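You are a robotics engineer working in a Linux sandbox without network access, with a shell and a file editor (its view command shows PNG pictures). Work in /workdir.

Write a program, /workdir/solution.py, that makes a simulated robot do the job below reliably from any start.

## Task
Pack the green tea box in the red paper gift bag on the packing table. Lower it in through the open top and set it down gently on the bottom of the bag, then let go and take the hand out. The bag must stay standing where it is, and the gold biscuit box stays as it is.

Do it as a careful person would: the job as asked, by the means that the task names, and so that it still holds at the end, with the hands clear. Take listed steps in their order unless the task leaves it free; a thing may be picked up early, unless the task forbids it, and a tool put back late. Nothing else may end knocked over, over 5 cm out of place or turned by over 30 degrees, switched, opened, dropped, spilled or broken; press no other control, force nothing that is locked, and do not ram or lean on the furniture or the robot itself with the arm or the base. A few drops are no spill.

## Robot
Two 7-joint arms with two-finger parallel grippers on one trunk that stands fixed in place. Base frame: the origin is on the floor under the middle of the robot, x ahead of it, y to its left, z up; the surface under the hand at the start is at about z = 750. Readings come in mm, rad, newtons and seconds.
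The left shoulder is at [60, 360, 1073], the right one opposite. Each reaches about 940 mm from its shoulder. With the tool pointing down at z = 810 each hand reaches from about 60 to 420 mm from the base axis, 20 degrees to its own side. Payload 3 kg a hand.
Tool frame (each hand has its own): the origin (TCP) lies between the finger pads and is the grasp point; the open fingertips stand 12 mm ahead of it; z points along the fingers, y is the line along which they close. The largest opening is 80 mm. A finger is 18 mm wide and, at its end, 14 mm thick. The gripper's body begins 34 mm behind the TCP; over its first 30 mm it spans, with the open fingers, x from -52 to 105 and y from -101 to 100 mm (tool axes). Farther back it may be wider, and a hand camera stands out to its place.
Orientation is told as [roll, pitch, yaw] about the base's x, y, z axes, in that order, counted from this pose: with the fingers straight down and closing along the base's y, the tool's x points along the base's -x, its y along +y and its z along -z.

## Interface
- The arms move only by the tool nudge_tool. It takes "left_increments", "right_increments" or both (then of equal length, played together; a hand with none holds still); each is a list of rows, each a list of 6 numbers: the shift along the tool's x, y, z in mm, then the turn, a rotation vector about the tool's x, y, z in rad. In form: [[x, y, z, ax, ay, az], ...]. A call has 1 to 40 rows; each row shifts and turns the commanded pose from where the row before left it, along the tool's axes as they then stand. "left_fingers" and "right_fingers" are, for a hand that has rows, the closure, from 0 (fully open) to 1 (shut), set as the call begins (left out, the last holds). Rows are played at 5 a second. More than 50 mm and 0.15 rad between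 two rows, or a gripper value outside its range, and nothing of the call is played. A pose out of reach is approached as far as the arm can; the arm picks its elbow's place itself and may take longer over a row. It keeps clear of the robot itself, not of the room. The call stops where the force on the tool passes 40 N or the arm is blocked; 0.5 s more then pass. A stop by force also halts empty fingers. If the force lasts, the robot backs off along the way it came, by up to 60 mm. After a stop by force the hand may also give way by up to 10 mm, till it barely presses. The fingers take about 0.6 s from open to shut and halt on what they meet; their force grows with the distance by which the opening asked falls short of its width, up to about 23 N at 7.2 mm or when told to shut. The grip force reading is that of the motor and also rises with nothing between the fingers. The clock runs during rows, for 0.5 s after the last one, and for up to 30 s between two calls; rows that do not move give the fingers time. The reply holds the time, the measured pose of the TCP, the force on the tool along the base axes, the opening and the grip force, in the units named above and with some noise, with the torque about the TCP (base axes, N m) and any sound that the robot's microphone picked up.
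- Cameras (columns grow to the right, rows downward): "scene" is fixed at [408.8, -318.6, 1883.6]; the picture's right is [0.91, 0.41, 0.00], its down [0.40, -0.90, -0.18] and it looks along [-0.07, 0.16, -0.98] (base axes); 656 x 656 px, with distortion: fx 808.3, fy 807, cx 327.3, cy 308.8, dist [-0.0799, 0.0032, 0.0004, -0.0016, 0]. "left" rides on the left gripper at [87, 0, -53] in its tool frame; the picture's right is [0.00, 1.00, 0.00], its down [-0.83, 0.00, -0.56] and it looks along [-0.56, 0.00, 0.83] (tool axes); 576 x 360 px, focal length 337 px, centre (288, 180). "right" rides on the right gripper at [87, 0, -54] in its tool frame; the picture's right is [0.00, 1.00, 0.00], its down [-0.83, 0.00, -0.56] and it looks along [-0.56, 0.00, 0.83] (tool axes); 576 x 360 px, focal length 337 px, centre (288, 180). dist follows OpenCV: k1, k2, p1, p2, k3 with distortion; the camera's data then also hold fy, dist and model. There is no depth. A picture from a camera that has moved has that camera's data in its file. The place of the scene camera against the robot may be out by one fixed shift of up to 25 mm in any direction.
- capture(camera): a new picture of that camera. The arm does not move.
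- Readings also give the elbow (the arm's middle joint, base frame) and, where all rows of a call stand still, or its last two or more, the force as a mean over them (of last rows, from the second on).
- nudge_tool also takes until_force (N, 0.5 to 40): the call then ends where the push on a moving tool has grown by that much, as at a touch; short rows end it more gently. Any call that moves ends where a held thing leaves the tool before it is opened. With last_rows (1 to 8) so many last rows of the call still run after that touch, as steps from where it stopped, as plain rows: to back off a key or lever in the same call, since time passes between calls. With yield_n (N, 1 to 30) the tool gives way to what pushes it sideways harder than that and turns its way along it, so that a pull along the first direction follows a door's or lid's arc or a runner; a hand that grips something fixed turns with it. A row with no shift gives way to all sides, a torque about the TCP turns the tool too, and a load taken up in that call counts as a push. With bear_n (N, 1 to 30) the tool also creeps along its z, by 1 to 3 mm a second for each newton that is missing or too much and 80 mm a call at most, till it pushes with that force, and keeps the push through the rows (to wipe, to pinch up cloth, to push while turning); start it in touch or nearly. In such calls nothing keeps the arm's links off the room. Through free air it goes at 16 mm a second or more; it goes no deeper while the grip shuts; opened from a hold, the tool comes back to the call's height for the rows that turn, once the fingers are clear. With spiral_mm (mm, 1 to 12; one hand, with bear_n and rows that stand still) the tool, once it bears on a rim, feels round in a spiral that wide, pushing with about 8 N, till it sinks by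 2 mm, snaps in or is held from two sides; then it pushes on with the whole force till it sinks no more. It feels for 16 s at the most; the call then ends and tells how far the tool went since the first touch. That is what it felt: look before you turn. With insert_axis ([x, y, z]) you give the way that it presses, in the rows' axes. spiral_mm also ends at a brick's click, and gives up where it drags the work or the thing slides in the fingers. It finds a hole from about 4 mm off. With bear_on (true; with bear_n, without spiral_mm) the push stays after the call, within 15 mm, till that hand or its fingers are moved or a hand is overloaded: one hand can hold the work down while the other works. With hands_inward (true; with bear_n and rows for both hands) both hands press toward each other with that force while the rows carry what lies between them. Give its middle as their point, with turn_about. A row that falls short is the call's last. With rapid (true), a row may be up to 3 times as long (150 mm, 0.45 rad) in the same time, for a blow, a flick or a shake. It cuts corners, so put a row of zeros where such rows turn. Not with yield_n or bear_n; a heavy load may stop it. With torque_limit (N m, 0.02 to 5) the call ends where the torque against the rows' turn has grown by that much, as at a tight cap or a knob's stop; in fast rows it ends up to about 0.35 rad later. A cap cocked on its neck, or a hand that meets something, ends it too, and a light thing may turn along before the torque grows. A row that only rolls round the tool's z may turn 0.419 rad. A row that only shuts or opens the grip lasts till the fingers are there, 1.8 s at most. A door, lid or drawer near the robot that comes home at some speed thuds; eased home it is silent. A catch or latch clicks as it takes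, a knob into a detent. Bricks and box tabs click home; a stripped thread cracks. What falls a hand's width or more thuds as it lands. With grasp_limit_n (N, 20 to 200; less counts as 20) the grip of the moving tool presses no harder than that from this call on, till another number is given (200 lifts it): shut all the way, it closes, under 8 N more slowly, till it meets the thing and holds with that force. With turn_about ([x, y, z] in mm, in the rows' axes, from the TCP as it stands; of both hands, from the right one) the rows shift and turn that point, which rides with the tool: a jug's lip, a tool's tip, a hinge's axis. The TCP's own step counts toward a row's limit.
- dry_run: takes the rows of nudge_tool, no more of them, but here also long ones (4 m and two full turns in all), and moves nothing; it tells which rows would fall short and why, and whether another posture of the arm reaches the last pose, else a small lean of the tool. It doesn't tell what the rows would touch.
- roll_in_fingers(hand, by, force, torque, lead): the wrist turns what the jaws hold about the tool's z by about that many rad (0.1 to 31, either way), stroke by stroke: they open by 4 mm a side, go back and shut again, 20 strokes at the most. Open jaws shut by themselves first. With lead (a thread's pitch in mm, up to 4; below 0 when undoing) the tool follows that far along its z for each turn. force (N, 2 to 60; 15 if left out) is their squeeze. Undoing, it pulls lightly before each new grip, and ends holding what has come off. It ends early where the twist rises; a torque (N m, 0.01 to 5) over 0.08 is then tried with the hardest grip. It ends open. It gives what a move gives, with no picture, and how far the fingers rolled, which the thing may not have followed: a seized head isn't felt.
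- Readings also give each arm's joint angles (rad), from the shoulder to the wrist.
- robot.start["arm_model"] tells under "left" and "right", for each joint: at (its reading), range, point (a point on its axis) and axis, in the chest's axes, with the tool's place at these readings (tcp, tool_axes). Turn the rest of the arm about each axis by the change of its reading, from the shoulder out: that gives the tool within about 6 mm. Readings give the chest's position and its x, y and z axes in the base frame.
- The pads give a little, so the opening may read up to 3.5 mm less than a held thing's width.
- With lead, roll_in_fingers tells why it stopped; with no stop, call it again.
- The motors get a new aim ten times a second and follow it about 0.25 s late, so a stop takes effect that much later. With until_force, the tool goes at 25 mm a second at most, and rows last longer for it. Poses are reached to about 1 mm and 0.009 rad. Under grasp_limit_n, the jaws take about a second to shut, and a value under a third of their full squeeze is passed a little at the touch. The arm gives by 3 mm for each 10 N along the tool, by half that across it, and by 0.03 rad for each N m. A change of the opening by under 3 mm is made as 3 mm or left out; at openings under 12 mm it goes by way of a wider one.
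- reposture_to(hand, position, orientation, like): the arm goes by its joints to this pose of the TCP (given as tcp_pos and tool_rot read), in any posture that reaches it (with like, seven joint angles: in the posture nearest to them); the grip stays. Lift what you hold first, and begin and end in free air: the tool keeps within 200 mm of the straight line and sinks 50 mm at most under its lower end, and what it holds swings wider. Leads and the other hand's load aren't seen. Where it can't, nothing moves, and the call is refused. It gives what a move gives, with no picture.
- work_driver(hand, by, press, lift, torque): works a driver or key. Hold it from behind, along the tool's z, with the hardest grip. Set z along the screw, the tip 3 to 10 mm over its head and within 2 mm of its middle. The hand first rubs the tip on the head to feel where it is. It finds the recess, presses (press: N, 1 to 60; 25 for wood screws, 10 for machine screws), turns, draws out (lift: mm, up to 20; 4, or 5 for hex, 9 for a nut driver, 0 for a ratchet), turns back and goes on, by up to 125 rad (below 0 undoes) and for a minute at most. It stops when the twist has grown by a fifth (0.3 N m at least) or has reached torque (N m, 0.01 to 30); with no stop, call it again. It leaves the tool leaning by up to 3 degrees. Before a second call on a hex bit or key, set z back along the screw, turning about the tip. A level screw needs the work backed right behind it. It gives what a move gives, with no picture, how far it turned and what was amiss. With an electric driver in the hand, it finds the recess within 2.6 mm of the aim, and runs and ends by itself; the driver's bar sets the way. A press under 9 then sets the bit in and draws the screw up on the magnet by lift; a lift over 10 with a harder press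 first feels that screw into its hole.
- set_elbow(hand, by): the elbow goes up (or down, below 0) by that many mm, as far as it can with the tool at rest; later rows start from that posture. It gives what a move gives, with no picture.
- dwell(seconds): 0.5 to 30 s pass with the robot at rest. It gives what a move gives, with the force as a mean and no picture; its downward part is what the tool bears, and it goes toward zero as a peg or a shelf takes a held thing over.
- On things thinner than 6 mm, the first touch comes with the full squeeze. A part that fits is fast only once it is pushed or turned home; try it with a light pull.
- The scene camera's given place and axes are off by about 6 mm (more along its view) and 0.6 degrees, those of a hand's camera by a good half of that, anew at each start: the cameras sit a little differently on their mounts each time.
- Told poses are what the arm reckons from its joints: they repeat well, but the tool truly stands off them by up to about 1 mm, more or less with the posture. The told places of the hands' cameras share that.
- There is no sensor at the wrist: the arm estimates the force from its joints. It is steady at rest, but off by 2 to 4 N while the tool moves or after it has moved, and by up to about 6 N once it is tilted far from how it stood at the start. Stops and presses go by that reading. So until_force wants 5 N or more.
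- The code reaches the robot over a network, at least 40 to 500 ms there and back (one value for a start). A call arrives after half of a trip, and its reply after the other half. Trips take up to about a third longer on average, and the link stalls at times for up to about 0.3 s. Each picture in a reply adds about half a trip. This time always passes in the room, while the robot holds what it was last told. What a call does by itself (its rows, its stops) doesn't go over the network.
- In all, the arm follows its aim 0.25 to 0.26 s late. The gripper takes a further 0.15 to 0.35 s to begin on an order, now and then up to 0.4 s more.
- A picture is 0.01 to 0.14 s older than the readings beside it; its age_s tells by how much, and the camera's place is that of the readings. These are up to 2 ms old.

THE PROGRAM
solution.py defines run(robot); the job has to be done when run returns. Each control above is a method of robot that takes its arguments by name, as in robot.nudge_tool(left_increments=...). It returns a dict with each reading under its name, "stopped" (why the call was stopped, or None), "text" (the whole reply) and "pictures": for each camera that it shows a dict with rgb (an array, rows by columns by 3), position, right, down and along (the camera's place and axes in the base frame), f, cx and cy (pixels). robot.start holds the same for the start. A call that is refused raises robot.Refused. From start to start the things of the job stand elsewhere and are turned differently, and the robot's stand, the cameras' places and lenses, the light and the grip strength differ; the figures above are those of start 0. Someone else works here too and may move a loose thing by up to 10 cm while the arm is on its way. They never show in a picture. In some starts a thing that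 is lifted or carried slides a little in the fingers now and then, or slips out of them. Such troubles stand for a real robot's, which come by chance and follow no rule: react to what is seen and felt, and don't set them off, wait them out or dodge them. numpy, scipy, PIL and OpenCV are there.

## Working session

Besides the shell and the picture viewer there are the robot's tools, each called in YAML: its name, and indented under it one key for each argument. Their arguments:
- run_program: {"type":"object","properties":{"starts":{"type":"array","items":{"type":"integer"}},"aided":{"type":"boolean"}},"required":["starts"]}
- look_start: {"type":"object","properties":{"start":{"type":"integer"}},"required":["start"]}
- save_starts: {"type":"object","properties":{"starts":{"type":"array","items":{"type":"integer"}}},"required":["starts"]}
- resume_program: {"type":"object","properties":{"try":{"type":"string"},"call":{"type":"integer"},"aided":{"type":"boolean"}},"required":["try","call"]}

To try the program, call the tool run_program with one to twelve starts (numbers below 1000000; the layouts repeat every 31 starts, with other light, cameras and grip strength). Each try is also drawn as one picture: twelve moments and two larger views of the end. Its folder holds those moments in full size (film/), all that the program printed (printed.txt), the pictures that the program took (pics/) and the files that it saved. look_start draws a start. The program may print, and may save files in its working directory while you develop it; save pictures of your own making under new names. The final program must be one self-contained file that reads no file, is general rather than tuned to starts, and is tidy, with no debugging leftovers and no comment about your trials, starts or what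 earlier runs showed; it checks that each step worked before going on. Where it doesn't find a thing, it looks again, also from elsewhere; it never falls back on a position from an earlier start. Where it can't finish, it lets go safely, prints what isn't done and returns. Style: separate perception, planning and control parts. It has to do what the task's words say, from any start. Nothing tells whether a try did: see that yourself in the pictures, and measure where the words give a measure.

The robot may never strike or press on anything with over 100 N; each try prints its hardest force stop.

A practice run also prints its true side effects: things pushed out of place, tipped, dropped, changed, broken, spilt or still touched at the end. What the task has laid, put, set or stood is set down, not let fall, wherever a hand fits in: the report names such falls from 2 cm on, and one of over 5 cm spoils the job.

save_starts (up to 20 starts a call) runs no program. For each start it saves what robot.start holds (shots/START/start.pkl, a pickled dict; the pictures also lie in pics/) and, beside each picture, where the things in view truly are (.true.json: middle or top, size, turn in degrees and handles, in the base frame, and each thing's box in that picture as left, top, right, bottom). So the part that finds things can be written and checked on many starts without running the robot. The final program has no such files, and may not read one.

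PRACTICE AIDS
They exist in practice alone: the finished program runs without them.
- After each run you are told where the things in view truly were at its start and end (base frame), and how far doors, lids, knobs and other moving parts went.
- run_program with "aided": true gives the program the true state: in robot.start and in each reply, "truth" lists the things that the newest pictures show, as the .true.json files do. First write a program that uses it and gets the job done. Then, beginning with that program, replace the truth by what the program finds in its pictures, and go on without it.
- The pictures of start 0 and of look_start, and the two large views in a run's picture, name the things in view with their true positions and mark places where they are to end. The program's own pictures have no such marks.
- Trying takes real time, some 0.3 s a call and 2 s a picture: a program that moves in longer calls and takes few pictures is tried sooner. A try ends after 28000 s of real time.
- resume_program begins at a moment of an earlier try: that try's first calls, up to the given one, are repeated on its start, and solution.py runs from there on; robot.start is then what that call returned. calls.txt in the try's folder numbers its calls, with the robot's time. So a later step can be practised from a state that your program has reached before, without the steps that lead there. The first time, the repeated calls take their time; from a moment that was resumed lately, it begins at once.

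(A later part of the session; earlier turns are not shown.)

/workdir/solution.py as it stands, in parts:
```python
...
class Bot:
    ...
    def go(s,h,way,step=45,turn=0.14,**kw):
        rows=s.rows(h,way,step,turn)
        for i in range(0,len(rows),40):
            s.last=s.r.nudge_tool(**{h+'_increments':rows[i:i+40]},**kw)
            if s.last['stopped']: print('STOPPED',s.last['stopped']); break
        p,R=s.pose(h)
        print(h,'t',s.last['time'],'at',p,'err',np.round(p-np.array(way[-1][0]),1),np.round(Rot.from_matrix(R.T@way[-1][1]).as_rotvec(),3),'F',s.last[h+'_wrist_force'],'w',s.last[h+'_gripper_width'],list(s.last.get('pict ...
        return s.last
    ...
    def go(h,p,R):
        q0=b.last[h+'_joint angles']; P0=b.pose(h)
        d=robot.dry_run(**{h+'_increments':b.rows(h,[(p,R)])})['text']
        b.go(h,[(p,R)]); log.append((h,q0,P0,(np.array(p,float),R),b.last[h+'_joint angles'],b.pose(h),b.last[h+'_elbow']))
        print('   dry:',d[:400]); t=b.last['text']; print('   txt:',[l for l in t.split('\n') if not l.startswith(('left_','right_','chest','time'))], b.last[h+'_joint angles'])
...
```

run_program:
  starts: [1]

```text
start 1: the program ran to its end; ended at 51 s after 38 calls; force stops 0; side effects: none; picture: runs/010_start1/film.png
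truly, at the start (base frame, mm): tea box middle [813.0, 361.0, 815.0], turned -135.0 degrees; red gift bag middle [743.0, 35.0, 883.0]; red cord middle [701.0, 83.0, 1009.0]
truly, at the end (base frame, mm): tea box middle [813.0, 361.0, 815.0], turned -135.0 degrees; red gift bag middle [743.0, 35.0, 883.0]; red cord middle [701.0, 83.0, 1009.0]
] F [-1.9, 2.4, -0.4] w 80.0 []
   dry: every row is in reach
   txt: ["left joints allow a turn about the tool's z of: [2.967, -3.84]"] [1.71, 0.763, -2.525, 1.986, 0.417, 1.799, -0.862]
right t 37.5 at [ 4.9900e+02 -1.1000e+00  1.2014e+03] err [-1.  -1.1  1.4] [-0.002  0.003 -0.   ] F [0.5, 0.0, 2.7] w 80.0 []
   dry: every row is in reach
   txt: ["right joints allow a turn about the tool's z of: [0.698, -5.061]"] [0.152, -0.072, 0.627, 1.855, -0.349, 1.258, 1.398]
right t 42.9 at [5.007e+02 5.000e-01 1.199e+03] err [ 0.7  0.5 -1. ] [ 0.002 -0.006  0.005] F [0.6, -0.4, 0.7] w 80.0 []
   dry: every row is in reach
   txt: ["right joints allow a turn about the tool's z of: [0.0, -6.283]"] [-1.614, -1.244, 1.136, 1.203, 1.012, 2.3, 2.07]
right t 44.9 at [4.9450e+02 1.0000e+00 1.1975e+03] err [44.5  1.  -2.5] [ 0.348 -0.002  0.87 ] F [-1.6, -0.4, 1.3] w 80.0 []
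   dry: right hand would fall short: row 2, 3, 4, 5, 6, 7, 8 (row 2: joint 7 at its end (1 is at the shoulder); short by 6.0 mm and 0.122 rad; another posture of the arm reaches the last pose)
   txt: ['right hand out of reach, approached as far as the arm can: row 2 (row 2: joint 7 at its end (1 is at the shoulder); short by 6.0 mm and 0.122 rad)', "right joints allow a turn about the tool's z of: [0.0, -5.76]"] [-1.922, -1.578, 0.581, 1.166, 1.592, 2.705, 2.072]
right t 46.0 at [4.9470e+02 9.0000e-01 1.1974e+03] err [44.7  0.9 -2.6] [6.070e-01 1.000e-03 1.517e+00] F [-1.3, -0.4, 1.3] w 80.0 []
   dry: right hand would fall short: row 1, 2, 3, 4, 5, 6, 7, 8, 9, 10, 11, 12 (row 1: joint 7 at its end (1 is at the shoulder); short by 4.0 mm and 0.14 rad; another posture of the arm reaches the last pose)
   txt: ['right hand out of reach, approached as far as the arm can: row 1 (row 1: joint 7 at its end (1 is at the shoulder); short by 4.0 mm and 0.14 rad)', "right joints allow a turn about the tool's z of: [0.0, -5.76]"] [-1.922, -1.578, 0.583, 1.166, 1.592, 2.705, 2.073]
right t 48.3 at [ 450.  -100.1 1300.3] err [ 0.  -0.1  0.3] [ 0.002  0.005 -0.002] F [0.1, 0.7, 0.8] w 80.0 []
   dry: every row is in reach
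   txt: ["right joints allow a turn about the tool's z of: [1.047, -5.411]"] [-1.7, -1.435, 0.607, 1.604, 1.286, 2.508, 1.019]
right t 51.2 at [ 450.  -100.1 1300.6] err [ 0.  -0.1  0.6] [ 0.002 -0.007  0.005] F [0.1, 0.8, 0.0] w 80.0 []
   dry: every row is in reach
   txt: ["right joints allow a turn about the tool's z of: [2.443, -4.014]"] [-1.567, -1.326, 0.719, 1.611, 1.168, 2.382, -0.326]
```

```bash
cd /workdir; d=$(ls -d runs/*_start1 | tail -1); echo $d; sed 's/err.*F.*//; s/every row is in reach/ok/' $d/printed.txt | cut -c1-420
```

```text
runs/010_start1
right t 1.8 at [ 350.2 -250.1 1350.2] 
   dry: ok
   txt: ["right joints allow a turn about the tool's z of: [3.665, -5.585]"] [0.278, -0.654, 0.045, 1.951, 0.03, 1.841, 0.323]
left t 3.4 at [ 599.   299.6 1250.6] 
   dry: ok
   txt: ["left joints allow a turn about the tool's z of: [3.665, -1.92]"] [0.028, -0.045, 0.08, 1.662, 0.003, 1.529, 0.108]
left t 6.8 at [ 600.2  300.3 1250.6] 
   dry: ok
   txt: ["left joints allow a turn about the tool's z of: [2.094, -3.491]"] [0.058, -0.047, 0.052, 1.665, 0.002, 1.52, -1.464]
left t 11.1 at [ 673.5   30.8 1199.1] 
   dry: ok
   txt: ["left joints allow a turn about the tool's z of: [5.061, -0.873]"] [0.438, 0.524, 0.089, 1.002, -0.045, 1.62, 1.25]
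left t 15.3 at [ 673.2   30.1 1199.7] 
   dry: left hand would fall short: row 10, 11, 12 (row 10: joint 7 at its end (1 is at the shoulder); short by 0.0 mm and 0.052 rad; another posture of the arm reaches the last pose)
   txt: ['left hand out of reach, approached as far as the arm can: row 10 (row 10: joint 7 at its end (1 is at the shoulder); short by 0.0 mm and 0.052 rad)', "left joints allow a turn about the tool's z of: [5.585, 0.0]"] [1.068, 1.234, -1.993, 0.913, 1.548, 2.108, 2.07]
left t 17.1 at [ 672.5   30.5 1200. ] 
   dry: left hand would fall short: row 1, 2, 3, 4 (row 1: joint 7 at its end (1 is at the shoulder); short by 1.0 mm and 0.122 rad; no clear posture reaches the last pose from here; it does with the tool turned by [-0.052, -0.506, -0.14] rad about the base axes)
   txt: ['left hand out of reach, approached as far as the arm can: row 1 (row 1: joint 7 at its end (1 is at the shoulder); short by 1.0 mm and 0.122 rad)', "left joints allow a turn about the tool's z of: [5.585, 0.0]"] [1.066, 1.232, -1.993, 0.904, 1.543, 2.114, 2.073]
left t 19.6 at [ 399.8  197.8 1199.5] 
   dry: ok
   txt: ["left joints allow a turn about the tool's z of: [6.109, -0.524]"] [1.71, 1.501, -2.274, 1.955, 0.719, 2.257, 1.628]
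left t 21.8 at [ 400.   500.8 1201.1] 
   dry: ok
   txt: ["left joints allow a turn about the tool's z of: [6.283, -0.524]"] [1.07, 1.283, -2.199, 2.005, 0.597, 2.101, 1.81]
left t 24.3 at [ 399.6  500.9 1201.4] 
   dry: left hand would fall short: row 8 (row 8: joint 2, 7 at its end (1 is at the shoulder); short by 2.0 mm and 0.14 rad; another posture of the arm reaches the last pose)
   txt: ['left hand out of reach, approached as far as the arm can: row 8 (row 8: joint 2, 7 at its end (1 is at the shoulder); short by 2.0 mm and 0.14 rad)', "left joints allow a turn about the tool's z of: [6.283, 0.0]"] [0.398, 1.723, -2.515, 1.85, 0.84, 2.793, 2.077]
left t 25.3 at [ 399.5  500.3 1202. ] 
   dry: left hand would fall short: row 1, 2, 3, 4, 5, 6, 7, 8 (row 1: joint 2, 7 at its end (1 is at the shoulder); short by 1.0 mm and 0.105 rad; another posture of the arm reaches the last pose)
   txt: ['left hand out of reach, approached as far as the arm can: row 1 (row 1: joint 2, 7 at its end (1 is at the shoulder); short by 1.0 mm and 0.105 rad)', "left joints allow a turn about the tool's z of: [6.283, 0.0]"] [0.394, 1.719, -2.515, 1.848, 0.838, 2.801, 2.084]
left t 26.4 at [ 397.5  500.5 1192.3] 
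   dry: left hand would fall short: row 1 (row 1: joint 2, 7 at its end (1 is at the shoulder); short by 26.0 mm and 0.087 rad; another posture of the arm reaches the last pose)
   txt: ['left hand out of reach, approached as far as the arm can: row 1 (row 1: joint 2, 7 at its end (1 is at the shoulder); short by 26.0 mm and 0.087 rad)', "left joints allow a turn about the tool's z of: [6.283, 0.0]"] [0.443, 1.723, -2.478, 1.885, 0.841, 2.756, 2.07]
left t 31.2 at [ 400.8  500.6 1300.1] 
   dry: ok
   txt: ["left joints allow a turn about the tool's z of: [4.538, -2.094]"] [1.391, 1.25, -2.456, 2.136, 0.632, 1.674, 0.262]
left t 34.3 at [ 399.8  499.9 1300.4] 
   dry: ok
   txt: ["left joints allow a turn about the tool's z of: [2.967, -3.84]"] [1.71, 0.763, -2.525, 1.986, 0.417, 1.799, -0.862]
right t 37.5 at [ 4.9900e+02 -1.1000e+00  1.2014e+03] 
   dry: ok
   txt: ["right joints allow a turn about the tool's z of: [0.698, -5.061]"] [0.152, -0.072, 0.627, 1.855, -0.349, 1.258, 1.398]
right t 42.9 at [5.007e+02 5.000e-01 1.199e+03] 
   dry: ok
   txt: ["right joints allow a turn about the tool's z of: [0.0, -6.283]"] [-1.614, -1.244, 1.136, 1.203, 1.012, 2.3, 2.07]
right t 44.9 at [4.9450e+02 1.0000e+00 1.1975e+03] 
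   dry: right hand would fall short: row 2, 3, 4, 5, 6, 7, 8 (row 2: joint 7 at its end (1 is at the shoulder); short by 6.0 mm and 0.122 rad; another posture of the arm reaches the last pose)
   txt: ['right hand out of reach, approached as far as the arm can: row 2 (row 2: joint 7 at its end (1 is at the shoulder); short by 6.0 mm and 0.122 rad)', "right joints allow a turn about the tool's z of: [0.0, -5.76]"] [-1.922, -1.578, 0.581, 1.166, 1.592, 2.705, 2.072]
right t 46.0 at [4.9470e+02 9.0000e-01 1.1974e+03] 
   dry: right hand would fall short: row 1, 2, 3, 4, 5, 6, 7, 8, 9, 10, 11, 12 (row 1: joint 7 at its end (1 is at the shoulder); short by 4.0 mm and 0.14 rad; another posture of the arm reaches the last pose)
   txt: ['right hand out of reach, approached as far as the arm can: row 1 (row 1: joint 7 at its end (1 is at the shoulder); short by 4.0 mm and 0.14 rad)', "right joints allow a turn about the tool's z of: [0.0, -5.76]"] [-1.922, -1.578, 0.583, 1.166, 1.592, 2.705, 2.073]
right t 48.3 at [ 450.  -100.1 1300.3] 
   dry: ok
   txt: ["right joints allow a turn about the tool's z of: [1.047, -5.411]"] [-1.7, -1.435, 0.607, 1.604, 1.286, 2.508, 1.019]
right t 51.2 at [ 450.  -100.1 1300.6] 
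   dry: ok
   txt: ["right joints allow a turn about the tool's z of: [2.443, -4.014]"] [-1.567, -1.326, 0.719, 1.611, 1.168, 2.382, -0.326]
```

```bash
mkdir -p /workdir/src; cd /workdir; cat > src/0_head.py <<'E'
"""Pack the green tea box in the red paper gift bag.

The hand with its camera is as wide as the bag's mouth, and the bag is deeper than the hand is long.
So the box is gripped near one upper corner with the hand leaning towards its camera: the lean keeps
the forearm above the rim and lets the hand enter one side after the other. It goes in beside the
cord handle, which hangs into the middle of the bag.

Lengths are in mm, angles in rad, places in the base frame. The parts: shapes, perception, planning,
control, and the job itself.
"""
from dataclasses import dataclass, replace
from itertools import product

import cv2
import numpy as np
from scipy.ndimage import map_coordinates
from scipy.optimize import least_squares
from scipy.spatial.transform import Rotation

# ======================================================================================================
# Shapes
# ======================================================================================================

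HANDS = ("left", "right")
UP = np.array([0.0, 0.0, 1.0])
TABLE_Z = 750.0
RIM_Z = TABLE_Z + 299.0
CORD_Z = RIM_Z + 6.0

# Length, width and height of a box as it stands upright, lies on its narrow side or lies flat.
UPRIGHT, ON_SIDE, FLAT = (90.0, 45.0, 130.0), (130.0, 45.0, 90.0), (130.0, 90.0, 45.0)

# The rim seen from above, anticlockwise, x along the bag: two long walls and two folded-in ends.
WALL_KNOTS = np.array([-185.0, -150.0, -75.0, 0.0, 75.0, 150.0, 185.0])
WALL_SPREAD = np.array([70.5, 70.5, 76.0, 81.0, 76.0, 70.5, 70.5])
HALF_RIM = np.vstack([np.column_stack([WALL_KNOTS, -WALL_SPREAD]), [[169.0, -35.0], [158.0, 0.0], [169.0, 35.0]]])
RIM_OUTLINE = np.vstack([HALF_RIM, -HALF_RIM])


def direction(angle):
    return np.array([np.cos(angle), np.sin(angle), 0.0])


def yaw_matrix(angle):
    return np.column_stack([direction(angle), direction(angle + np.pi / 2), UP])


def turn_matrix(vector):
    return cv2.Rodrigues(np.asarray(vector, float))[0]


def turn_vector(matrix):
    return Rotation.from_matrix(matrix).as_rotvec()


def azimuth(vector):
    return float(np.arctan2(vector[1], vector[0]))


def wrap(angle, period=2 * np.pi):
    return (angle + period / 2) % period - period / 2


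def at_height(point, z):
    return np.array([point[0], point[1], z], float)


def flat_distance(a, b):
    return float(np.hypot(a[0] - b[0], a[1] - b[1]))


@dataclass(frozen=True, eq=False)
class Pose:
    """A tool pose whose fingers close along a level line.

    heading is the azimuth of the side that carries the camera; lean tilts the wrist to that side.
    """
    point: np.ndarray
    heading: float
    lean: float

    @property
    def axes(self):
        c, s = np.cos(self.lean), np.sin(self.lean)
        return yaw_matrix(self.heading) @ np.array([[c, 0.0, -s], [0.0, -1.0, 0.0], [-s, 0.0, -c]])

    @staticmethod
    def nearest(point, axes):
        heading = azimuth(axes[:, 1]) + np.pi / 2
        return Pose(point, heading, float(np.arctan2(-axes[2, 0], -axes[2, 2])))

    def shifted(self, shift):
        return replace(self, point=self.point + shift)

    def raised_to(self, z):
        return replace(self, point=at_height(self.point, z))


@dataclass(frozen=True, eq=False)
class Block:
    """A cuboid; the columns of axes run along its length, width and height."""
    centre: np.ndarray
    axes: np.ndarray
    size: tuple

    SIGNS = np.array(list(product((-0.5, 0.5), repeat=3)))

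    @staticmethod
    def resting(place, yaw, size):
        return Block(at_height(place, TABLE_Z + size[2] / 2), yaw_matrix(yaw), size)

    @property
    def yaw(self):
        return azimuth(self.axes[:, 0])

    @property
    def corners(self):
        return self.centre + (self.SIGNS * self.size) @ self.axes.T

    def distance(self, points):
        """Signed distance of points from the surface."""
        beyond = np.abs((points - self.centre) @ self.axes) - np.array(self.size) / 2
        return np.linalg.norm(np.maximum(beyond, 0), axis=-1) + np.minimum(beyond.max(axis=-1), 0)

    def seen_from(self, point, axes):
        """The same cuboid in the frame with that origin and those axes."""
        return Block((self.centre - point) @ axes, axes.T @ self.axes, self.size)

    def carried_by(self, point, axes):
        """The inverse of seen_from."""
        return Block(point + axes @ self.centre, axes @ self.axes, self.size)


@dataclass(frozen=True, eq=False)
class Bag:
    """The standing bag, told by its rim."""
    centre: np.ndarray
    yaw: float
    outline: np.ndarray

    @property
    def rim(self):
        return at_height(self.centre, RIM_Z) + self.outline @ yaw_matrix(self.yaw)[:, :2].T

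    @property
    def block(self):
        length, width = 2 * np.abs(self.outline).max(axis=0)
        return Block.resting(self.centre, self.yaw, (length, width, CORD_Z - TABLE_Z))

    def rim_points(self, spacing):
        rim = self.rim
        return np.vstack([np.linspace(a, b, int(np.linalg.norm(b - a) / spacing) + 1, endpoint=False)
                          for a, b in zip(rim, np.roll(rim, -1, axis=0))])

    def wall(self, along, side):
        """The y of the long wall on that side (+1 or -1) at that x, both in the bag's frame."""
        knots = self.outline[:len(WALL_KNOTS)] if side < 0 else self.outline[len(HALF_RIM):][:len(WALL_KNOTS)][::-1]
        return float(np.interp(along, knots[:, 0], knots[:, 1]))

    def shift_from(self, other):
        """How far the rim's ends lie from those of the other."""
        turn = abs(wrap(self.yaw - other.yaw, np.pi))
        return flat_distance(self.centre, other.centre) + turn * WALL_KNOTS[-1]


E
cat > src/1_perception.py <<'E'
# ======================================================================================================
# Perception
# ======================================================================================================

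MOUNT_SPREAD = np.array([3.0, 3.0, 2.0, 0.005, 0.005, 0.005])   # how far a camera may sit off its told place
FINGER_LINE = 0.22        # a hand camera sees its own fingers below this many focal lengths under the centre
WORKSPACE = ((100.0, 1200.0), (-1050.0, 1050.0))


class View:
    """One picture with its camera, and maps of the colours that matter."""

    def __init__(self, picture, on_hand, mount):
        self.origin = np.array(picture["position"], float)
        self.axes = Rotation.from_matrix(np.column_stack([picture[k] for k in ("right", "down", "along")])).as_matrix()
        self.mount = mount
        self.lens = np.array([[picture["f"], 0, picture["cx"]],
                              [0, picture.get("fy", picture["f"]), picture["cy"]], [0, 0, 1]], float)
        self.distortion = np.array(picture.get("dist", np.zeros(5)), float)
        self.height, self.width = picture["rgb"].shape[:2]
        self.free_rows = min(self.height, int(picture["cy"] + FINGER_LINE * picture["f"])) if on_hand else self.height

        light = np.log(cv2.GaussianBlur(picture["rgb"].astype(np.float32), (0, 0), 0.7) + 4)
        self.brightness = light[..., 1]
        self.redness, self.blueness = light[..., 0] - light[..., 1], light[..., 2] - light[..., 1]
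        wood = (np.abs(self.redness - 0.2) < 0.12) & (np.abs(self.blueness + 0.55) < 0.25)
        self.wood_blueness = float(np.median(self.blueness[wood])) if wood.sum() > 500 else -0.55
        magenta = self.redness + 0.5 * self.blueness
        self.green = np.clip(np.minimum(-magenta - 0.2, -self.redness + 0.05) / 0.4, 0, 1)
        self.gold = (np.clip((self.wood_blueness - self.blueness - 0.12) / 0.36, 0, 1)
                     * np.clip((0.65 - self.redness) / 0.2, 0, 1) * np.clip((self.redness + 0.05) / 0.15, 0, 1))
        self.red = (self.redness > 0.5) & (magenta > 0.2)
        self.paper = (self.blueness > -0.42) & (np.abs(self.redness - 0.03) < 0.15)
        self.warmth = np.clip(self.redness - 0.3 * self.blueness, 0, 0.9)

    def frame(self, mount=None):
        """The camera's origin and axes, corrected for how it sits on its mount."""
        mount = self.mount if mount is None else mount
        return self.origin + self.axes @ mount[:3], self.axes @ turn_matrix(mount[3:])

    def project(self, points, mount=None):
        """Pixels of points; far outside the picture for what is behind or beside the camera."""
        origin, axes = self.frame(mount)
        local = (points - origin) @ axes
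        x, y = np.clip(local[:, :2] / np.maximum(local[:, 2:], 1.0), -50, 50).T
        k1, k2, p1, p2, k3 = self.distortion
        r = np.minimum(x * x + y * y, 1.0)
        scale = 1 + r * (k1 + r * (k2 + r * k3))
        near = r < 1.0
        u = x * scale + near * (2 * p1 * x * y + p2 * (r + 2 * x * x))
        v = y * scale + near * (2 * p2 * x * y + p1 * (r + 2 * y * y))
        return np.column_stack([u, v]) * np.diag(self.lens)[:2] + self.lens[:2, 2] - 0.5

    def on_level(self, pixels, z):
        """Where the rays of the pixels meet the level z."""
        origin, axes = self.frame()
        flat = cv2.undistortPoints(np.reshape(pixels, (-1, 1, 2)) + 0.5, self.lens, self.distortion)[:, 0]
        rays = np.column_stack([flat, np.ones(len(flat))]) @ axes.T
        return origin + rays * ((z - origin[2]) / np.minimum(rays[:, 2:], -1e-3))

    def shows(self, pixels, margin=0.0, rows=None):
        limit = np.array([self.width, rows or self.free_rows]) - 1 - margin
        return np.all((pixels >= margin) & (pixels <= limit), axis=-1)

    @staticmethod
    def sample(image, pixels):
        return map_coordinates(image.astype(np.float32), [pixels[..., 1], pixels[..., 0]], order=1, mode="nearest")


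def in_workspace(point):
    return all(low < value < high for value, (low, high) in zip(point, WORKSPACE))


# ---- Fitting outlines to edges -----------------------------------------------------------------------

@dataclass
class Outline:
    """Samples on the edges of a model, each a weighted mean of the model's vertices."""
    weights: np.ndarray
    pixels: np.ndarray
    normals: np.ndarray

    @staticmethod
    def of(view, vertices, edges, inward_point, spacing):
        """Sample the edges (pairs of vertex numbers); the normals point away from inward_point."""
        weights, tangents = [], []
        for a, b in edges:
            count = int(np.linalg.norm(vertices[b] - vertices[a]) / spacing) + 1
            share = (np.arange(count) + 0.5) / count
            rows = np.zeros((count, len(vertices)))
            rows[:, a], rows[:, b] = 1 - share, share
            weights.append(rows)
            tangents.append(np.tile((vertices[b] - vertices[a]) / count / 10, (count, 1)))
        weights, tangents = np.vstack(weights), np.vstack(tangents)
        points = weights @ vertices
        pixels = view.project(points)
        normals = (view.project(points + tangents) - pixels)[:, ::-1] * [1, -1]
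        normals /= np.linalg.norm(normals, axis=1, keepdims=True) + 1e-9
        inward = view.project(points + 0.01 * (inward_point - points)) - pixels
        normals *= -np.sign(np.sum(normals * inward, axis=1, keepdims=True))
        return Outline(weights, pixels, normals)

    def select(self, keep):
        return Outline(self.weights[keep], self.pixels[keep], self.normals[keep])

    def snapped(self, image, reach, least_step):
        """The samples moved along their normals to where the image rises most; those without an edge go."""
        offsets = np.arange(-reach - 2, reach + 2.1, 0.5)
        line = self.pixels[:, None] + offsets[:, None] * self.normals[:, None]
        beside = self.normals[:, None, ::-1] * [1, -1]
        profile = sum(View.sample(image, line + k * beside) for k in (-1, 0, 1)) / 3
        step, offsets = profile[:, 6:] - profile[:, :-6], offsets[3:-3]
        best = np.argmax((step * (1 - 0.3 * np.abs(offsets) / reach))[:, 1:-1], axis=1) + 1
        before, peak, after = (step[np.arange(len(best)), best + k] for k in (-1, 0, 1))
        refined = offsets[best] + np.clip(0.25 * (after - before) / np.maximum(2 * peak - before - after, 1e-6), -0.5, 0.5)
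        return Outline(self.weights, self.pixels + refined[:, None] * self.normals, self.normals).select(peak > least_step)

    def misfit(self, view, vertices, mount=None):
        return np.sum((view.project(self.weights @ vertices, mount) - self.pixels) * self.normals, axis=1)


def robust(misfit, scale):
    """Residuals whose squares grow only slowly beyond scale."""
    return np.sign(misfit) * scale * np.sqrt(np.log1p((misfit / scale) ** 2))


def solve(residuals, start, spread):
    """Least squares for a correction that is expected to stay within spread of zero."""
    scaled = least_squares(lambda x: np.concatenate([residuals(x * spread), x]), start / spread, method="lm", max_nfev=400)
    return scaled.x * spread


# ---- Boxes -------------------------------------------------------------------------------------------

def silhouette(view, block):
    """The edges of a cuboid that bound its image."""
    eye = (view.frame()[0] - block.centre) @ block.axes
    facing = (Block.SIGNS * eye > np.array(block.size) / 4)
    edges = [(a, a + step) for a in range(8) for axis, step in enumerate((4, 2, 1))
             if not a & step and np.delete(facing[a], axis).sum() == 1]
    depth = max(np.linalg.norm(eye), 150.0)
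    return Outline.of(view, block.corners, edges, block.centre, depth / 100)


def fit_block(view, colour, make_block, spread, reaches, rows=None):
    """Fit make_block(x) to the border of a colour; gives the block and how many samples were (matched, in view)."""
    x = np.zeros(len(spread))
    for reach in reaches:
        outline = silhouette(view, make_block(x))
        outline = outline.select(view.shows(outline.pixels, 3, rows))
        edges = outline.snapped(-colour, reach, 0.25)
        if len(edges.pixels) < 10:
            return make_block(x), 0, len(outline.pixels)
        x = solve(lambda y: robust(edges.misfit(view, make_block(y).corners), reach / 3), x, np.array(spread))
    block = make_block(x)
    return block, int(np.sum(np.abs(edges.misfit(view, block.corners)) < reaches[-1] / 2)), len(outline.pixels)


def overlap(view, block, blob):
    """Shared over joint area of a cuboid's image and a blob."""
    drawn = np.zeros(blob.shape, np.uint8)
    cv2.fillConvexPoly(drawn, cv2.convexHull(np.round(view.project(block.corners) * 8).astype(np.int32)), 1, shift=3)
    drawn = drawn[:view.free_rows] > 0
    return np.sum(drawn & blob[:view.free_rows]) / max(np.sum(drawn | blob[:view.free_rows]), 1)


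def colour_blobs(view, colour):
    """The patches of a colour that could be a box within reach, as (mask, middle pixel), the largest first."""
    mask = cv2.morphologyEx((colour > 0.5).astype(np.uint8), cv2.MORPH_OPEN, np.ones((3, 3)))
    mask = cv2.morphologyEx(mask, cv2.MORPH_CLOSE, np.ones((5, 5)))
    mask[view.free_rows:] = 0
    count, labels, stats, middles = cv2.connectedComponentsWithStats(mask)
    blobs = []
    for i in sorted(range(1, count), key=lambda i: -stats[i, cv2.CC_STAT_AREA]):
        place = view.on_level(middles[i], TABLE_Z + 70)[0]
        area = stats[i, cv2.CC_STAT_AREA] * (np.linalg.norm(place - view.origin) / view.lens[0, 0]) ** 2
        if in_workspace(place) and 1200 < area < 60000:
            blobs.append((labels == i, middles[i]))
    return blobs[:4]


@dataclass
class Sighting:
    block: Block
    match: float      # 0 to 1: how well the cuboid explains the picture
    whole: bool       # all of it lies in the picture


def sight_box(view, colour, sizes):
    """The best explanation of a colour in the picture by a box resting on the table, or None."""
    sightings = []
    for (blob, middle), size in product(colour_blobs(view, colour), sizes):
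        guesses = []
        for yaw in np.arange(0, np.pi, np.pi / 18):
            guess = Block.resting(view.on_level(middle, TABLE_Z + size[2] / 2)[0], yaw, size)
            moments = cv2.moments(cv2.convexHull(view.project(guess.corners).astype(np.float32)))
            drawn_middle = np.array([moments["m10"], moments["m01"]]) / moments["m00"]
            guesses.append(Block.resting(view.on_level(2 * middle - drawn_middle, guess.centre[2])[0], yaw, size))
        guess = max(guesses, key=lambda block: overlap(view, block, blob))
        sighting = refit_box(view, colour, guess)
        sighting.match = (sighting.match + overlap(view, sighting.block, blob)) / 2
        sightings.append(sighting)
    return max(sightings, key=lambda s: s.match, default=None)


def refit_box(view, colour, guess, reaches=(10, 6, 3)):
    """Fit the place and turn of a resting box, starting from a guess."""
    def moved(x):
        return Block.resting(guess.centre[:2] + x[:2], guess.yaw + x[2], guess.size)

    block, matched, in_view = fit_block(view, colour, moved, (20.0, 20.0, 0.3), reaches)
    return Sighting(block, matched / max(in_view, 30), bool(view.shows(view.project(block.corners), 2).all()))


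def sight_held_box(view, point, axes, expected):
    """The box between the fingers, in the tool's frame, or None; it can only slide and swing in their plane."""
    def moved(x):
        swing = turn_matrix([0, x[3], 0])
        return Block(swing @ expected.centre + x[:3], swing @ expected.axes, expected.size).carried_by(point, axes)

    block, matched, in_view = fit_block(view, view.green, moved, (10.0, 3.0, 10.0, 0.2), (90, 60, 40, 20, 10, 6), view.height)
    return block.seen_from(point, axes) if matched > max(0.5 * in_view, 30) else None


# ---- The bag -----------------------------------------------------------------------------------------

def guess_bag(view):
    """Search the level of the rim for a red line round a pale inside; gives (score, bag)."""
    cell, half = 6.0, 36
    xs, ys = (np.arange(low - 200, high + 200, cell) for low, high in WORKSPACE)
    grid = np.stack(np.meshgrid(xs, ys, [RIM_Z], indexing="ij"), axis=-1).reshape(-1, 3)
    pixels = view.project(grid)
    seen = view.shows(pixels)

    ridge = cv2.morphologyEx(view.redness, cv2.MORPH_TOPHAT, np.ones((7, 7))) > 0.15
    red = (view.red | (ridge & (view.redness > 0.28))).astype(np.uint8)
    border = cv2.dilate(red, np.ones((7, 7))) & cv2.dilate(view.paper.astype(np.uint8), np.ones((9, 9)))
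    line, inside = ((view.sample(image, pixels) * seen).reshape(len(xs), len(ys)).astype(np.float32)
                    for image in (border, view.paper - 0.7 - view.red))
    line = cv2.GaussianBlur(cv2.dilate(line, np.ones((2, 2)), anchor=(0, 0)), (0, 0), 0.8)

    best = (-np.inf, None)
    for yaw in np.arange(0, np.pi, np.pi / 45):
        corners = np.round((RIM_OUTLINE @ yaw_matrix(yaw)[:2, :2].T / cell + half)[:, ::-1]).astype(np.int32)
        ring, area = np.zeros((2, 2 * half + 1, 2 * half + 1), np.float32)
        cv2.polylines(ring, [corners], True, 1)
        cv2.fillPoly(area, [corners], 1)
        score = cv2.filter2D(line, -1, ring / ring.sum()) + 0.6 * cv2.filter2D(inside, -1, area / area.sum())
        i, j = np.unravel_index(np.argmax(score), score.shape)
        if score[i, j] > best[0]:
            best = (float(score[i, j]), Bag(np.array([xs[i], ys[j], RIM_Z]), yaw, RIM_OUTLINE))
    return best


def rim_edges(view, bag, reach):
    """The rim's samples that the picture should show, and those of them that were found."""
    rim = bag.rim
    outline = Outline.of(view, rim, [(i, (i + 1) % len(rim)) for i in range(len(rim))], bag.centre, 5.0)
    hidden = cv2.dilate((view.green > 0.5).astype(np.uint8), np.ones((9, 9)))
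    outline = outline.select(view.shows(outline.pixels, 4) & (view.sample(hidden, outline.pixels) < 0.5))
    return outline, outline.snapped(view.warmth, reach, 0.1)


@dataclass
class RimFit:
    bag: Bag
    mount: np.ndarray
    match: float      # the share of the rim in view that was found where the fit has it
    seen: float       # the share of the whole rim that was found
    ends: int         # samples found on the folded ends, which fix the place along the bag


def fit_rim(views, guess, reaches=(14, 9, 5, 3), free_shape=False, free_mount=False):
    """Fit the bag's place to pictures of one camera; on request also the rim's bulges and the camera's mount."""
    across = np.abs(RIM_OUTLINE[:, 1]) > 60
    bulge = np.column_stack([~across, across]) * np.sign(RIM_OUTLINE)
    spread = np.concatenate([[30.0, 30.0, 0.2], MOUNT_SPREAD if free_mount else [], [2.0] * len(bulge) * free_shape])
    first_mount = views[0].mount

    def unpack(x):
        outline = guess.outline + (x[-len(bulge):, None] * bulge if free_shape else 0)
        return Bag(guess.centre + [x[0], x[1], 0], guess.yaw + x[2], outline), x[3:9] if free_mount else first_mount

    def misfits(x):
        bag, mount = unpack(x)
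        return np.concatenate([edges.misfit(view, bag.rim, mount) for view, (_, edges) in zip(views, found)])

    x = np.zeros(len(spread))
    for reach in reaches:
        bag, mount = unpack(x)
        for view in views:
            view.mount = mount
        found = [rim_edges(view, bag, reach) for view in views]
        if min(len(edges.pixels) for _, edges in found) < 10:
            return RimFit(guess, first_mount, 0.0, 0.0, 0)
        x = solve(lambda y: robust(misfits(y), reach / 3), x, spread)
    bag, mount = unpack(x)
    good = np.abs(misfits(x)) < 2.0
    on_ends = np.concatenate([edges.weights @ ~across for _, edges in found]) > 0.1
    return RimFit(bag, mount, good.sum() / sum(len(outline.pixels) for outline, _ in found),
                  good.sum() / len(views) / len(bag.rim_points(5.0)), int(np.sum(good & on_ends)))


def is_bare_table(view, place, radius):
    """Whether the picture shows nothing but even wood round that place."""
    steps = np.arange(-radius, radius + 1, 4.0)
    disc = np.array([(x, y, 0) for x in steps for y in steps if x * x + y * y <= radius ** 2])
    pixels = view.project(at_height(place, TABLE_Z) + disc)
    if not view.shows(pixels).all():
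        return False
    redness, blueness, brightness = (view.sample(m, pixels) for m in (view.redness, view.blueness, view.brightness))
    wood = (redness > 0.07) & (redness < 0.42) & (blueness > view.wood_blueness - 0.35) & (blueness < -0.2)
    return wood.mean() > 0.99 and np.ptp(np.percentile(brightness, [1, 99])) < 0.65


E
cat > dev/build.sh <<'E'
#!/bin/bash
cd /workdir; cat src/[0-9]_*.py > dev/sol.py; cp dev/sol.py solution.py
if [ -n "$1" ]; then cat dev/$1 >> solution.py; fi
E
chmod +x dev/build.sh; cat src/0_*.py src/1_*.py > dev/sol.py
cat > dev/t_start.py <<'E'
import sys,pickle,json,time; sys.path.insert(0,'dev')
from sol import *
def truth(i):
    T={}
    for c in ['scene','left','right']:
        for t in json.load(open(f'shots/{i}/pics/000_{c}.true.json'))['things']: T[t['name']]=t
    c=np.array(T['red gift bag']['corners']); d=c[2]+c[3]-c[0]-c[1]
    return T['tea box'],c.mean(0),azimuth(d)
if __name__=='__main__':
  for i in range(int(sys.argv[1]),int(sys.argv[2])):
    d=pickle.load(open(f'shots/{i}/start.pkl','rb')); tea,bc,by=truth(i); s=f'{i:2d}'; t0=time.time()
    for c in ('scene','left','right'):
        v=View(d['pictures'][c],c!='scene',np.zeros(6))
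        sc,b=guess_bag(v)
        s+=f' | {c[0]} bag {sc:.2f} {flat_distance(b.centre,bc):4.0f} {np.degrees(wrap(b.yaw-by,np.pi)):3.0f}'
        g=sight_box(v,v.green,(UPRIGHT,ON_SIDE,FLAT))
        s+=f' tea {g.match:.2f}{"W" if g.whole else " "}{g.block.size[2]:3.0f} {flat_distance(g.block.centre,tea["centre"]):3.0f} {np.degrees(wrap(g.block.yaw-np.radians(tea["yaw"]),np.pi)):3.0f}' if g else ' tea none'+' '*12
    print(s,f'{time.time()-t0:.1f}')
E
OMP_NUM_THREADS=1 python3 dev/t_start.py 0 40
```

```text
 0 | s bag 0.70   12   1 tea 0.70W130  10   4 | l bag 0.50    8   1 tea 0.50 130  10  19 | r bag 0.72    8   1 tea none             1.3
 1 | s bag 0.63   16   2 tea 0.84W130  20   2 | l bag 0.07  102 -82 tea 0.82 130   1  -8 | r bag 0.35   20  -6 tea 0.86  90  21   7 1.2
 2 | s bag 0.70   12   1 tea 0.42W130  19   8 | l bag 0.36    4   1 tea 0.71W130   5   2 | r bag 0.63    4   1 tea 0.13W 45  60 -45 1.2
 3 | s bag 0.62    8   1 tea 0.71W130  14  -5 | l bag 0.33    0   1 tea 0.56W130   2  -2 | r bag 0.80    8   1 tea 0.64  90  77  16 1.3
 4 | s bag 0.51   19   1 tea 0.56W130  15  -1 | l bag 0.37    0   1 tea 0.44W130  30  -2 | r bag 0.69    0   1 tea 0.53  90  18 -77 1.3
 5 | s bag 0.69   12   1 tea 0.57W130   8   2 | l bag 0.20    0   1 tea 0.55W130   3 -10 | r bag 0.54    8   1 tea 0.60  90  49  16 1.3
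 6 | s bag 0.89    8   1 tea 0.59W130   7  -8 | l bag 0.19    6   1 tea 0.65W130   4   6 | r bag 0.66    8   1 tea 0.70W 45  38  82 1.3
 7 | s bag 0.71   12   1 tea 0.64W130  12   4 | l bag 0.31    2   1 tea 0.87 130   5  -1 | r bag 0.77    7   1 tea 0.99 130   3  -0 1.4
 8 | s bag 0.56   16   1 tea 0.72W130  21  -5 | l bag 0.55    8   1 tea 0.49W130  15  25 | r bag 0.59    3   1 tea 0.18  90  21 -10 1.3
 9 | s bag 0.74   14   1 tea 0.50W130   8  20 | l bag 0.08   84 -63 tea 0.78W130   3  -7 | r bag 0.56    2   1 tea none             1.2
10 | s bag 0.73   18   1 tea 0.72W130  12  -5 | l bag 0.33   13  -3 tea 0.47W130   7   4 | r bag 0.81    4   1 tea 0.29W 90 107 -40 1.3
11 | s bag 0.63   16   1 tea 0.49W130  14   3 | l bag 0.11   10   1 tea 0.50W130   2   4 | r bag 0.66    4   1 tea 0.60W130   2 -13 1.3
12 | s bag 0.57    8   1 tea 0.75W130   2   8 | l bag 0.34    8  -3 tea 0.95 130   4  -1 | r bag 0.54    8   1 tea 0.49 130  59 -22 1.3
13 | s bag 0.40   12   1 tea 0.63W130  11   5 | l bag 0.23    2   1 tea 0.59W130   1  -6 | r bag 0.68    2   1 tea 0.64W 90  27  16 1.3
14 | s bag 0.74   17   1 tea 0.73W130  18  -3 | l bag 0.19   12  -3 tea 0.56W130   1 -11 | r bag 0.58   13   1 tea 0.10  90  65  38 1.4
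15 | s bag 0.47   19   1 tea 0.63W130  18  -7 | l bag 0.29    6   1 tea 0.77W130   2  -1 | r bag 0.35    0   1 tea 0.29 130  34 -57 1.4
16 | s bag 0.44    8  -3 tea 0.59W130   4  -1 | l bag 0.14   75 -63 tea 0.68W130   6  -6 | r bag 0.37   13   1 tea none             1.4
17 | s bag 0.66    6   1 tea 0.59W130   2  -5 | l bag 0.28    0   1 tea 0.80W130   5   5 | r bag 0.57    8   1 tea none             1.3
18 | s bag 0.48   29   1 tea 0.57W130  28  14 | l bag 0.35   10   1 tea 0.61W130   2   7 | r bag 0.33    6   1 tea none             1.3
19 | s bag 0.60   10   1 tea 0.51W130   5 -11 | l bag 0.20    7   1 tea 0.86 130   6  -0 | r bag 0.47    4   1 tea none             1.3
20 | s bag 0.72   21   1 tea 0.69W130  21  -6 | l bag 0.27   16  -3 tea none             | r bag 0.72    4   1 tea 0.81  90  48  -1 1.3
21 | s bag 0.57   25   1 tea 0.61W130  32   1 | l bag 0.44    0   1 tea 0.80W130   5   1 | r bag 0.50    6   1 tea 0.08  90  24  54 1.4
22 | s bag 0.60   12   1 tea 0.68W130  12  -4 | l bag 0.21   12   1 tea 0.81W130   4  -4 | r bag 0.54    6   1 tea none             1.4
23 | s bag 0.71    6   1 tea 0.94W130   5  -0 | l bag 0.19    6   1 tea 0.79W130   6  -2 | r bag 0.79    6   1 tea 0.91 130  13  -5 1.2
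24 | s bag 0.78   19   1 tea 0.54W130  15 -25 | l bag 0.39    4   1 tea 0.64 130   4  -1 | r bag 0.41    4   1 tea none             1.2
25 | s bag 0.79   18   1 tea 0.68W130  13   1 | l bag 0.43    2   1 tea none             | r bag 0.57    4   1 tea none             1.1
26 | s bag 0.61   22   1 tea 0.76W130  15   9 | l bag 0.33   12  -3 tea none             | r bag 0.52    6   1 tea none             1.1
27 | s bag 0.83   10   1 tea 0.86W130   9  -2 | l bag 0.20   16  -3 tea none             | r bag 0.45   13   1 tea 0.72W130   1  -3 1.1
28 | s bag 0.58    8   1 tea 0.80W130   8   0 | l bag 0.28    6   1 tea 0.63W130   5   4 | r bag 0.57    0   1 tea none             1.1
29 | s bag 0.67    6   1 tea 0.51W130  10   8 | l bag 0.26    0   1 tea 0.74W130   1   3 | r bag 0.60    6   1 tea none             1.1
30 | s bag 0.48   13   1 tea 0.47W130  10   1 | l bag 0.54   12   1 tea 0.70W130   8   5 | r bag 0.48    0   1 tea 0.35W 90  58  80 1.2
31 | s bag 0.30   22   1 tea 0.73W130  23   8 | l bag 0.13    8  -3 tea none             | r bag 0.77   12   1 tea none             1.1
32 | s bag 0.77   16  -2 tea 0.68W130  16   4 | l bag 0.12  120  86 tea 0.85W130   9  -7 | r bag 0.51    8  -2 tea 0.90  90  27  13 1.2
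33 | s bag 0.74   16   1 tea 0.53W130  29  -1 | l bag 0.45    6   1 tea 0.73W130   5  10 | r bag 0.53    7   1 tea 0.49W 90  62 -57 1.2
34 | s bag 0.51    8   1 tea 0.62W130   3   7 | l bag 0.48    0   1 tea 0.62W130   4  -7 | r bag 0.36    8   1 tea none             1.1
35 | s bag 0.42   13   1 tea 0.55W130  15   7 | l bag 0.41    0   1 tea 0.55W130   5  10 | r bag 0.64    8   1 tea 0.75  45  35 -72 1.3
36 | s bag 0.39    6   1 tea 0.62W130   7   6 | l bag 0.22    6   1 tea 0.82W130   1  -3 | r bag 0.61    6   1 tea 0.57W130   6  10 1.2
37 | s bag 0.69   17   1 tea 0.60W130  13 -10 | l bag 0.23    0   1 tea 0.66W130   0   8 | r bag 0.71    6   1 tea 0.65W 45  69  82 1.2
38 | s bag 0.49    7   1 tea 0.71W130   7   3 | l bag 0.14   12   1 tea 0.98 130   6  -1 | r bag 0.65    4   1 tea none             1.1
39 | s bag 0.54   16  -3 tea 0.84W130  20   0 | l bag 0.46    4   1 tea 0.97 130   5  -0 | r bag 0.59    8   1 tea none             1.1
```

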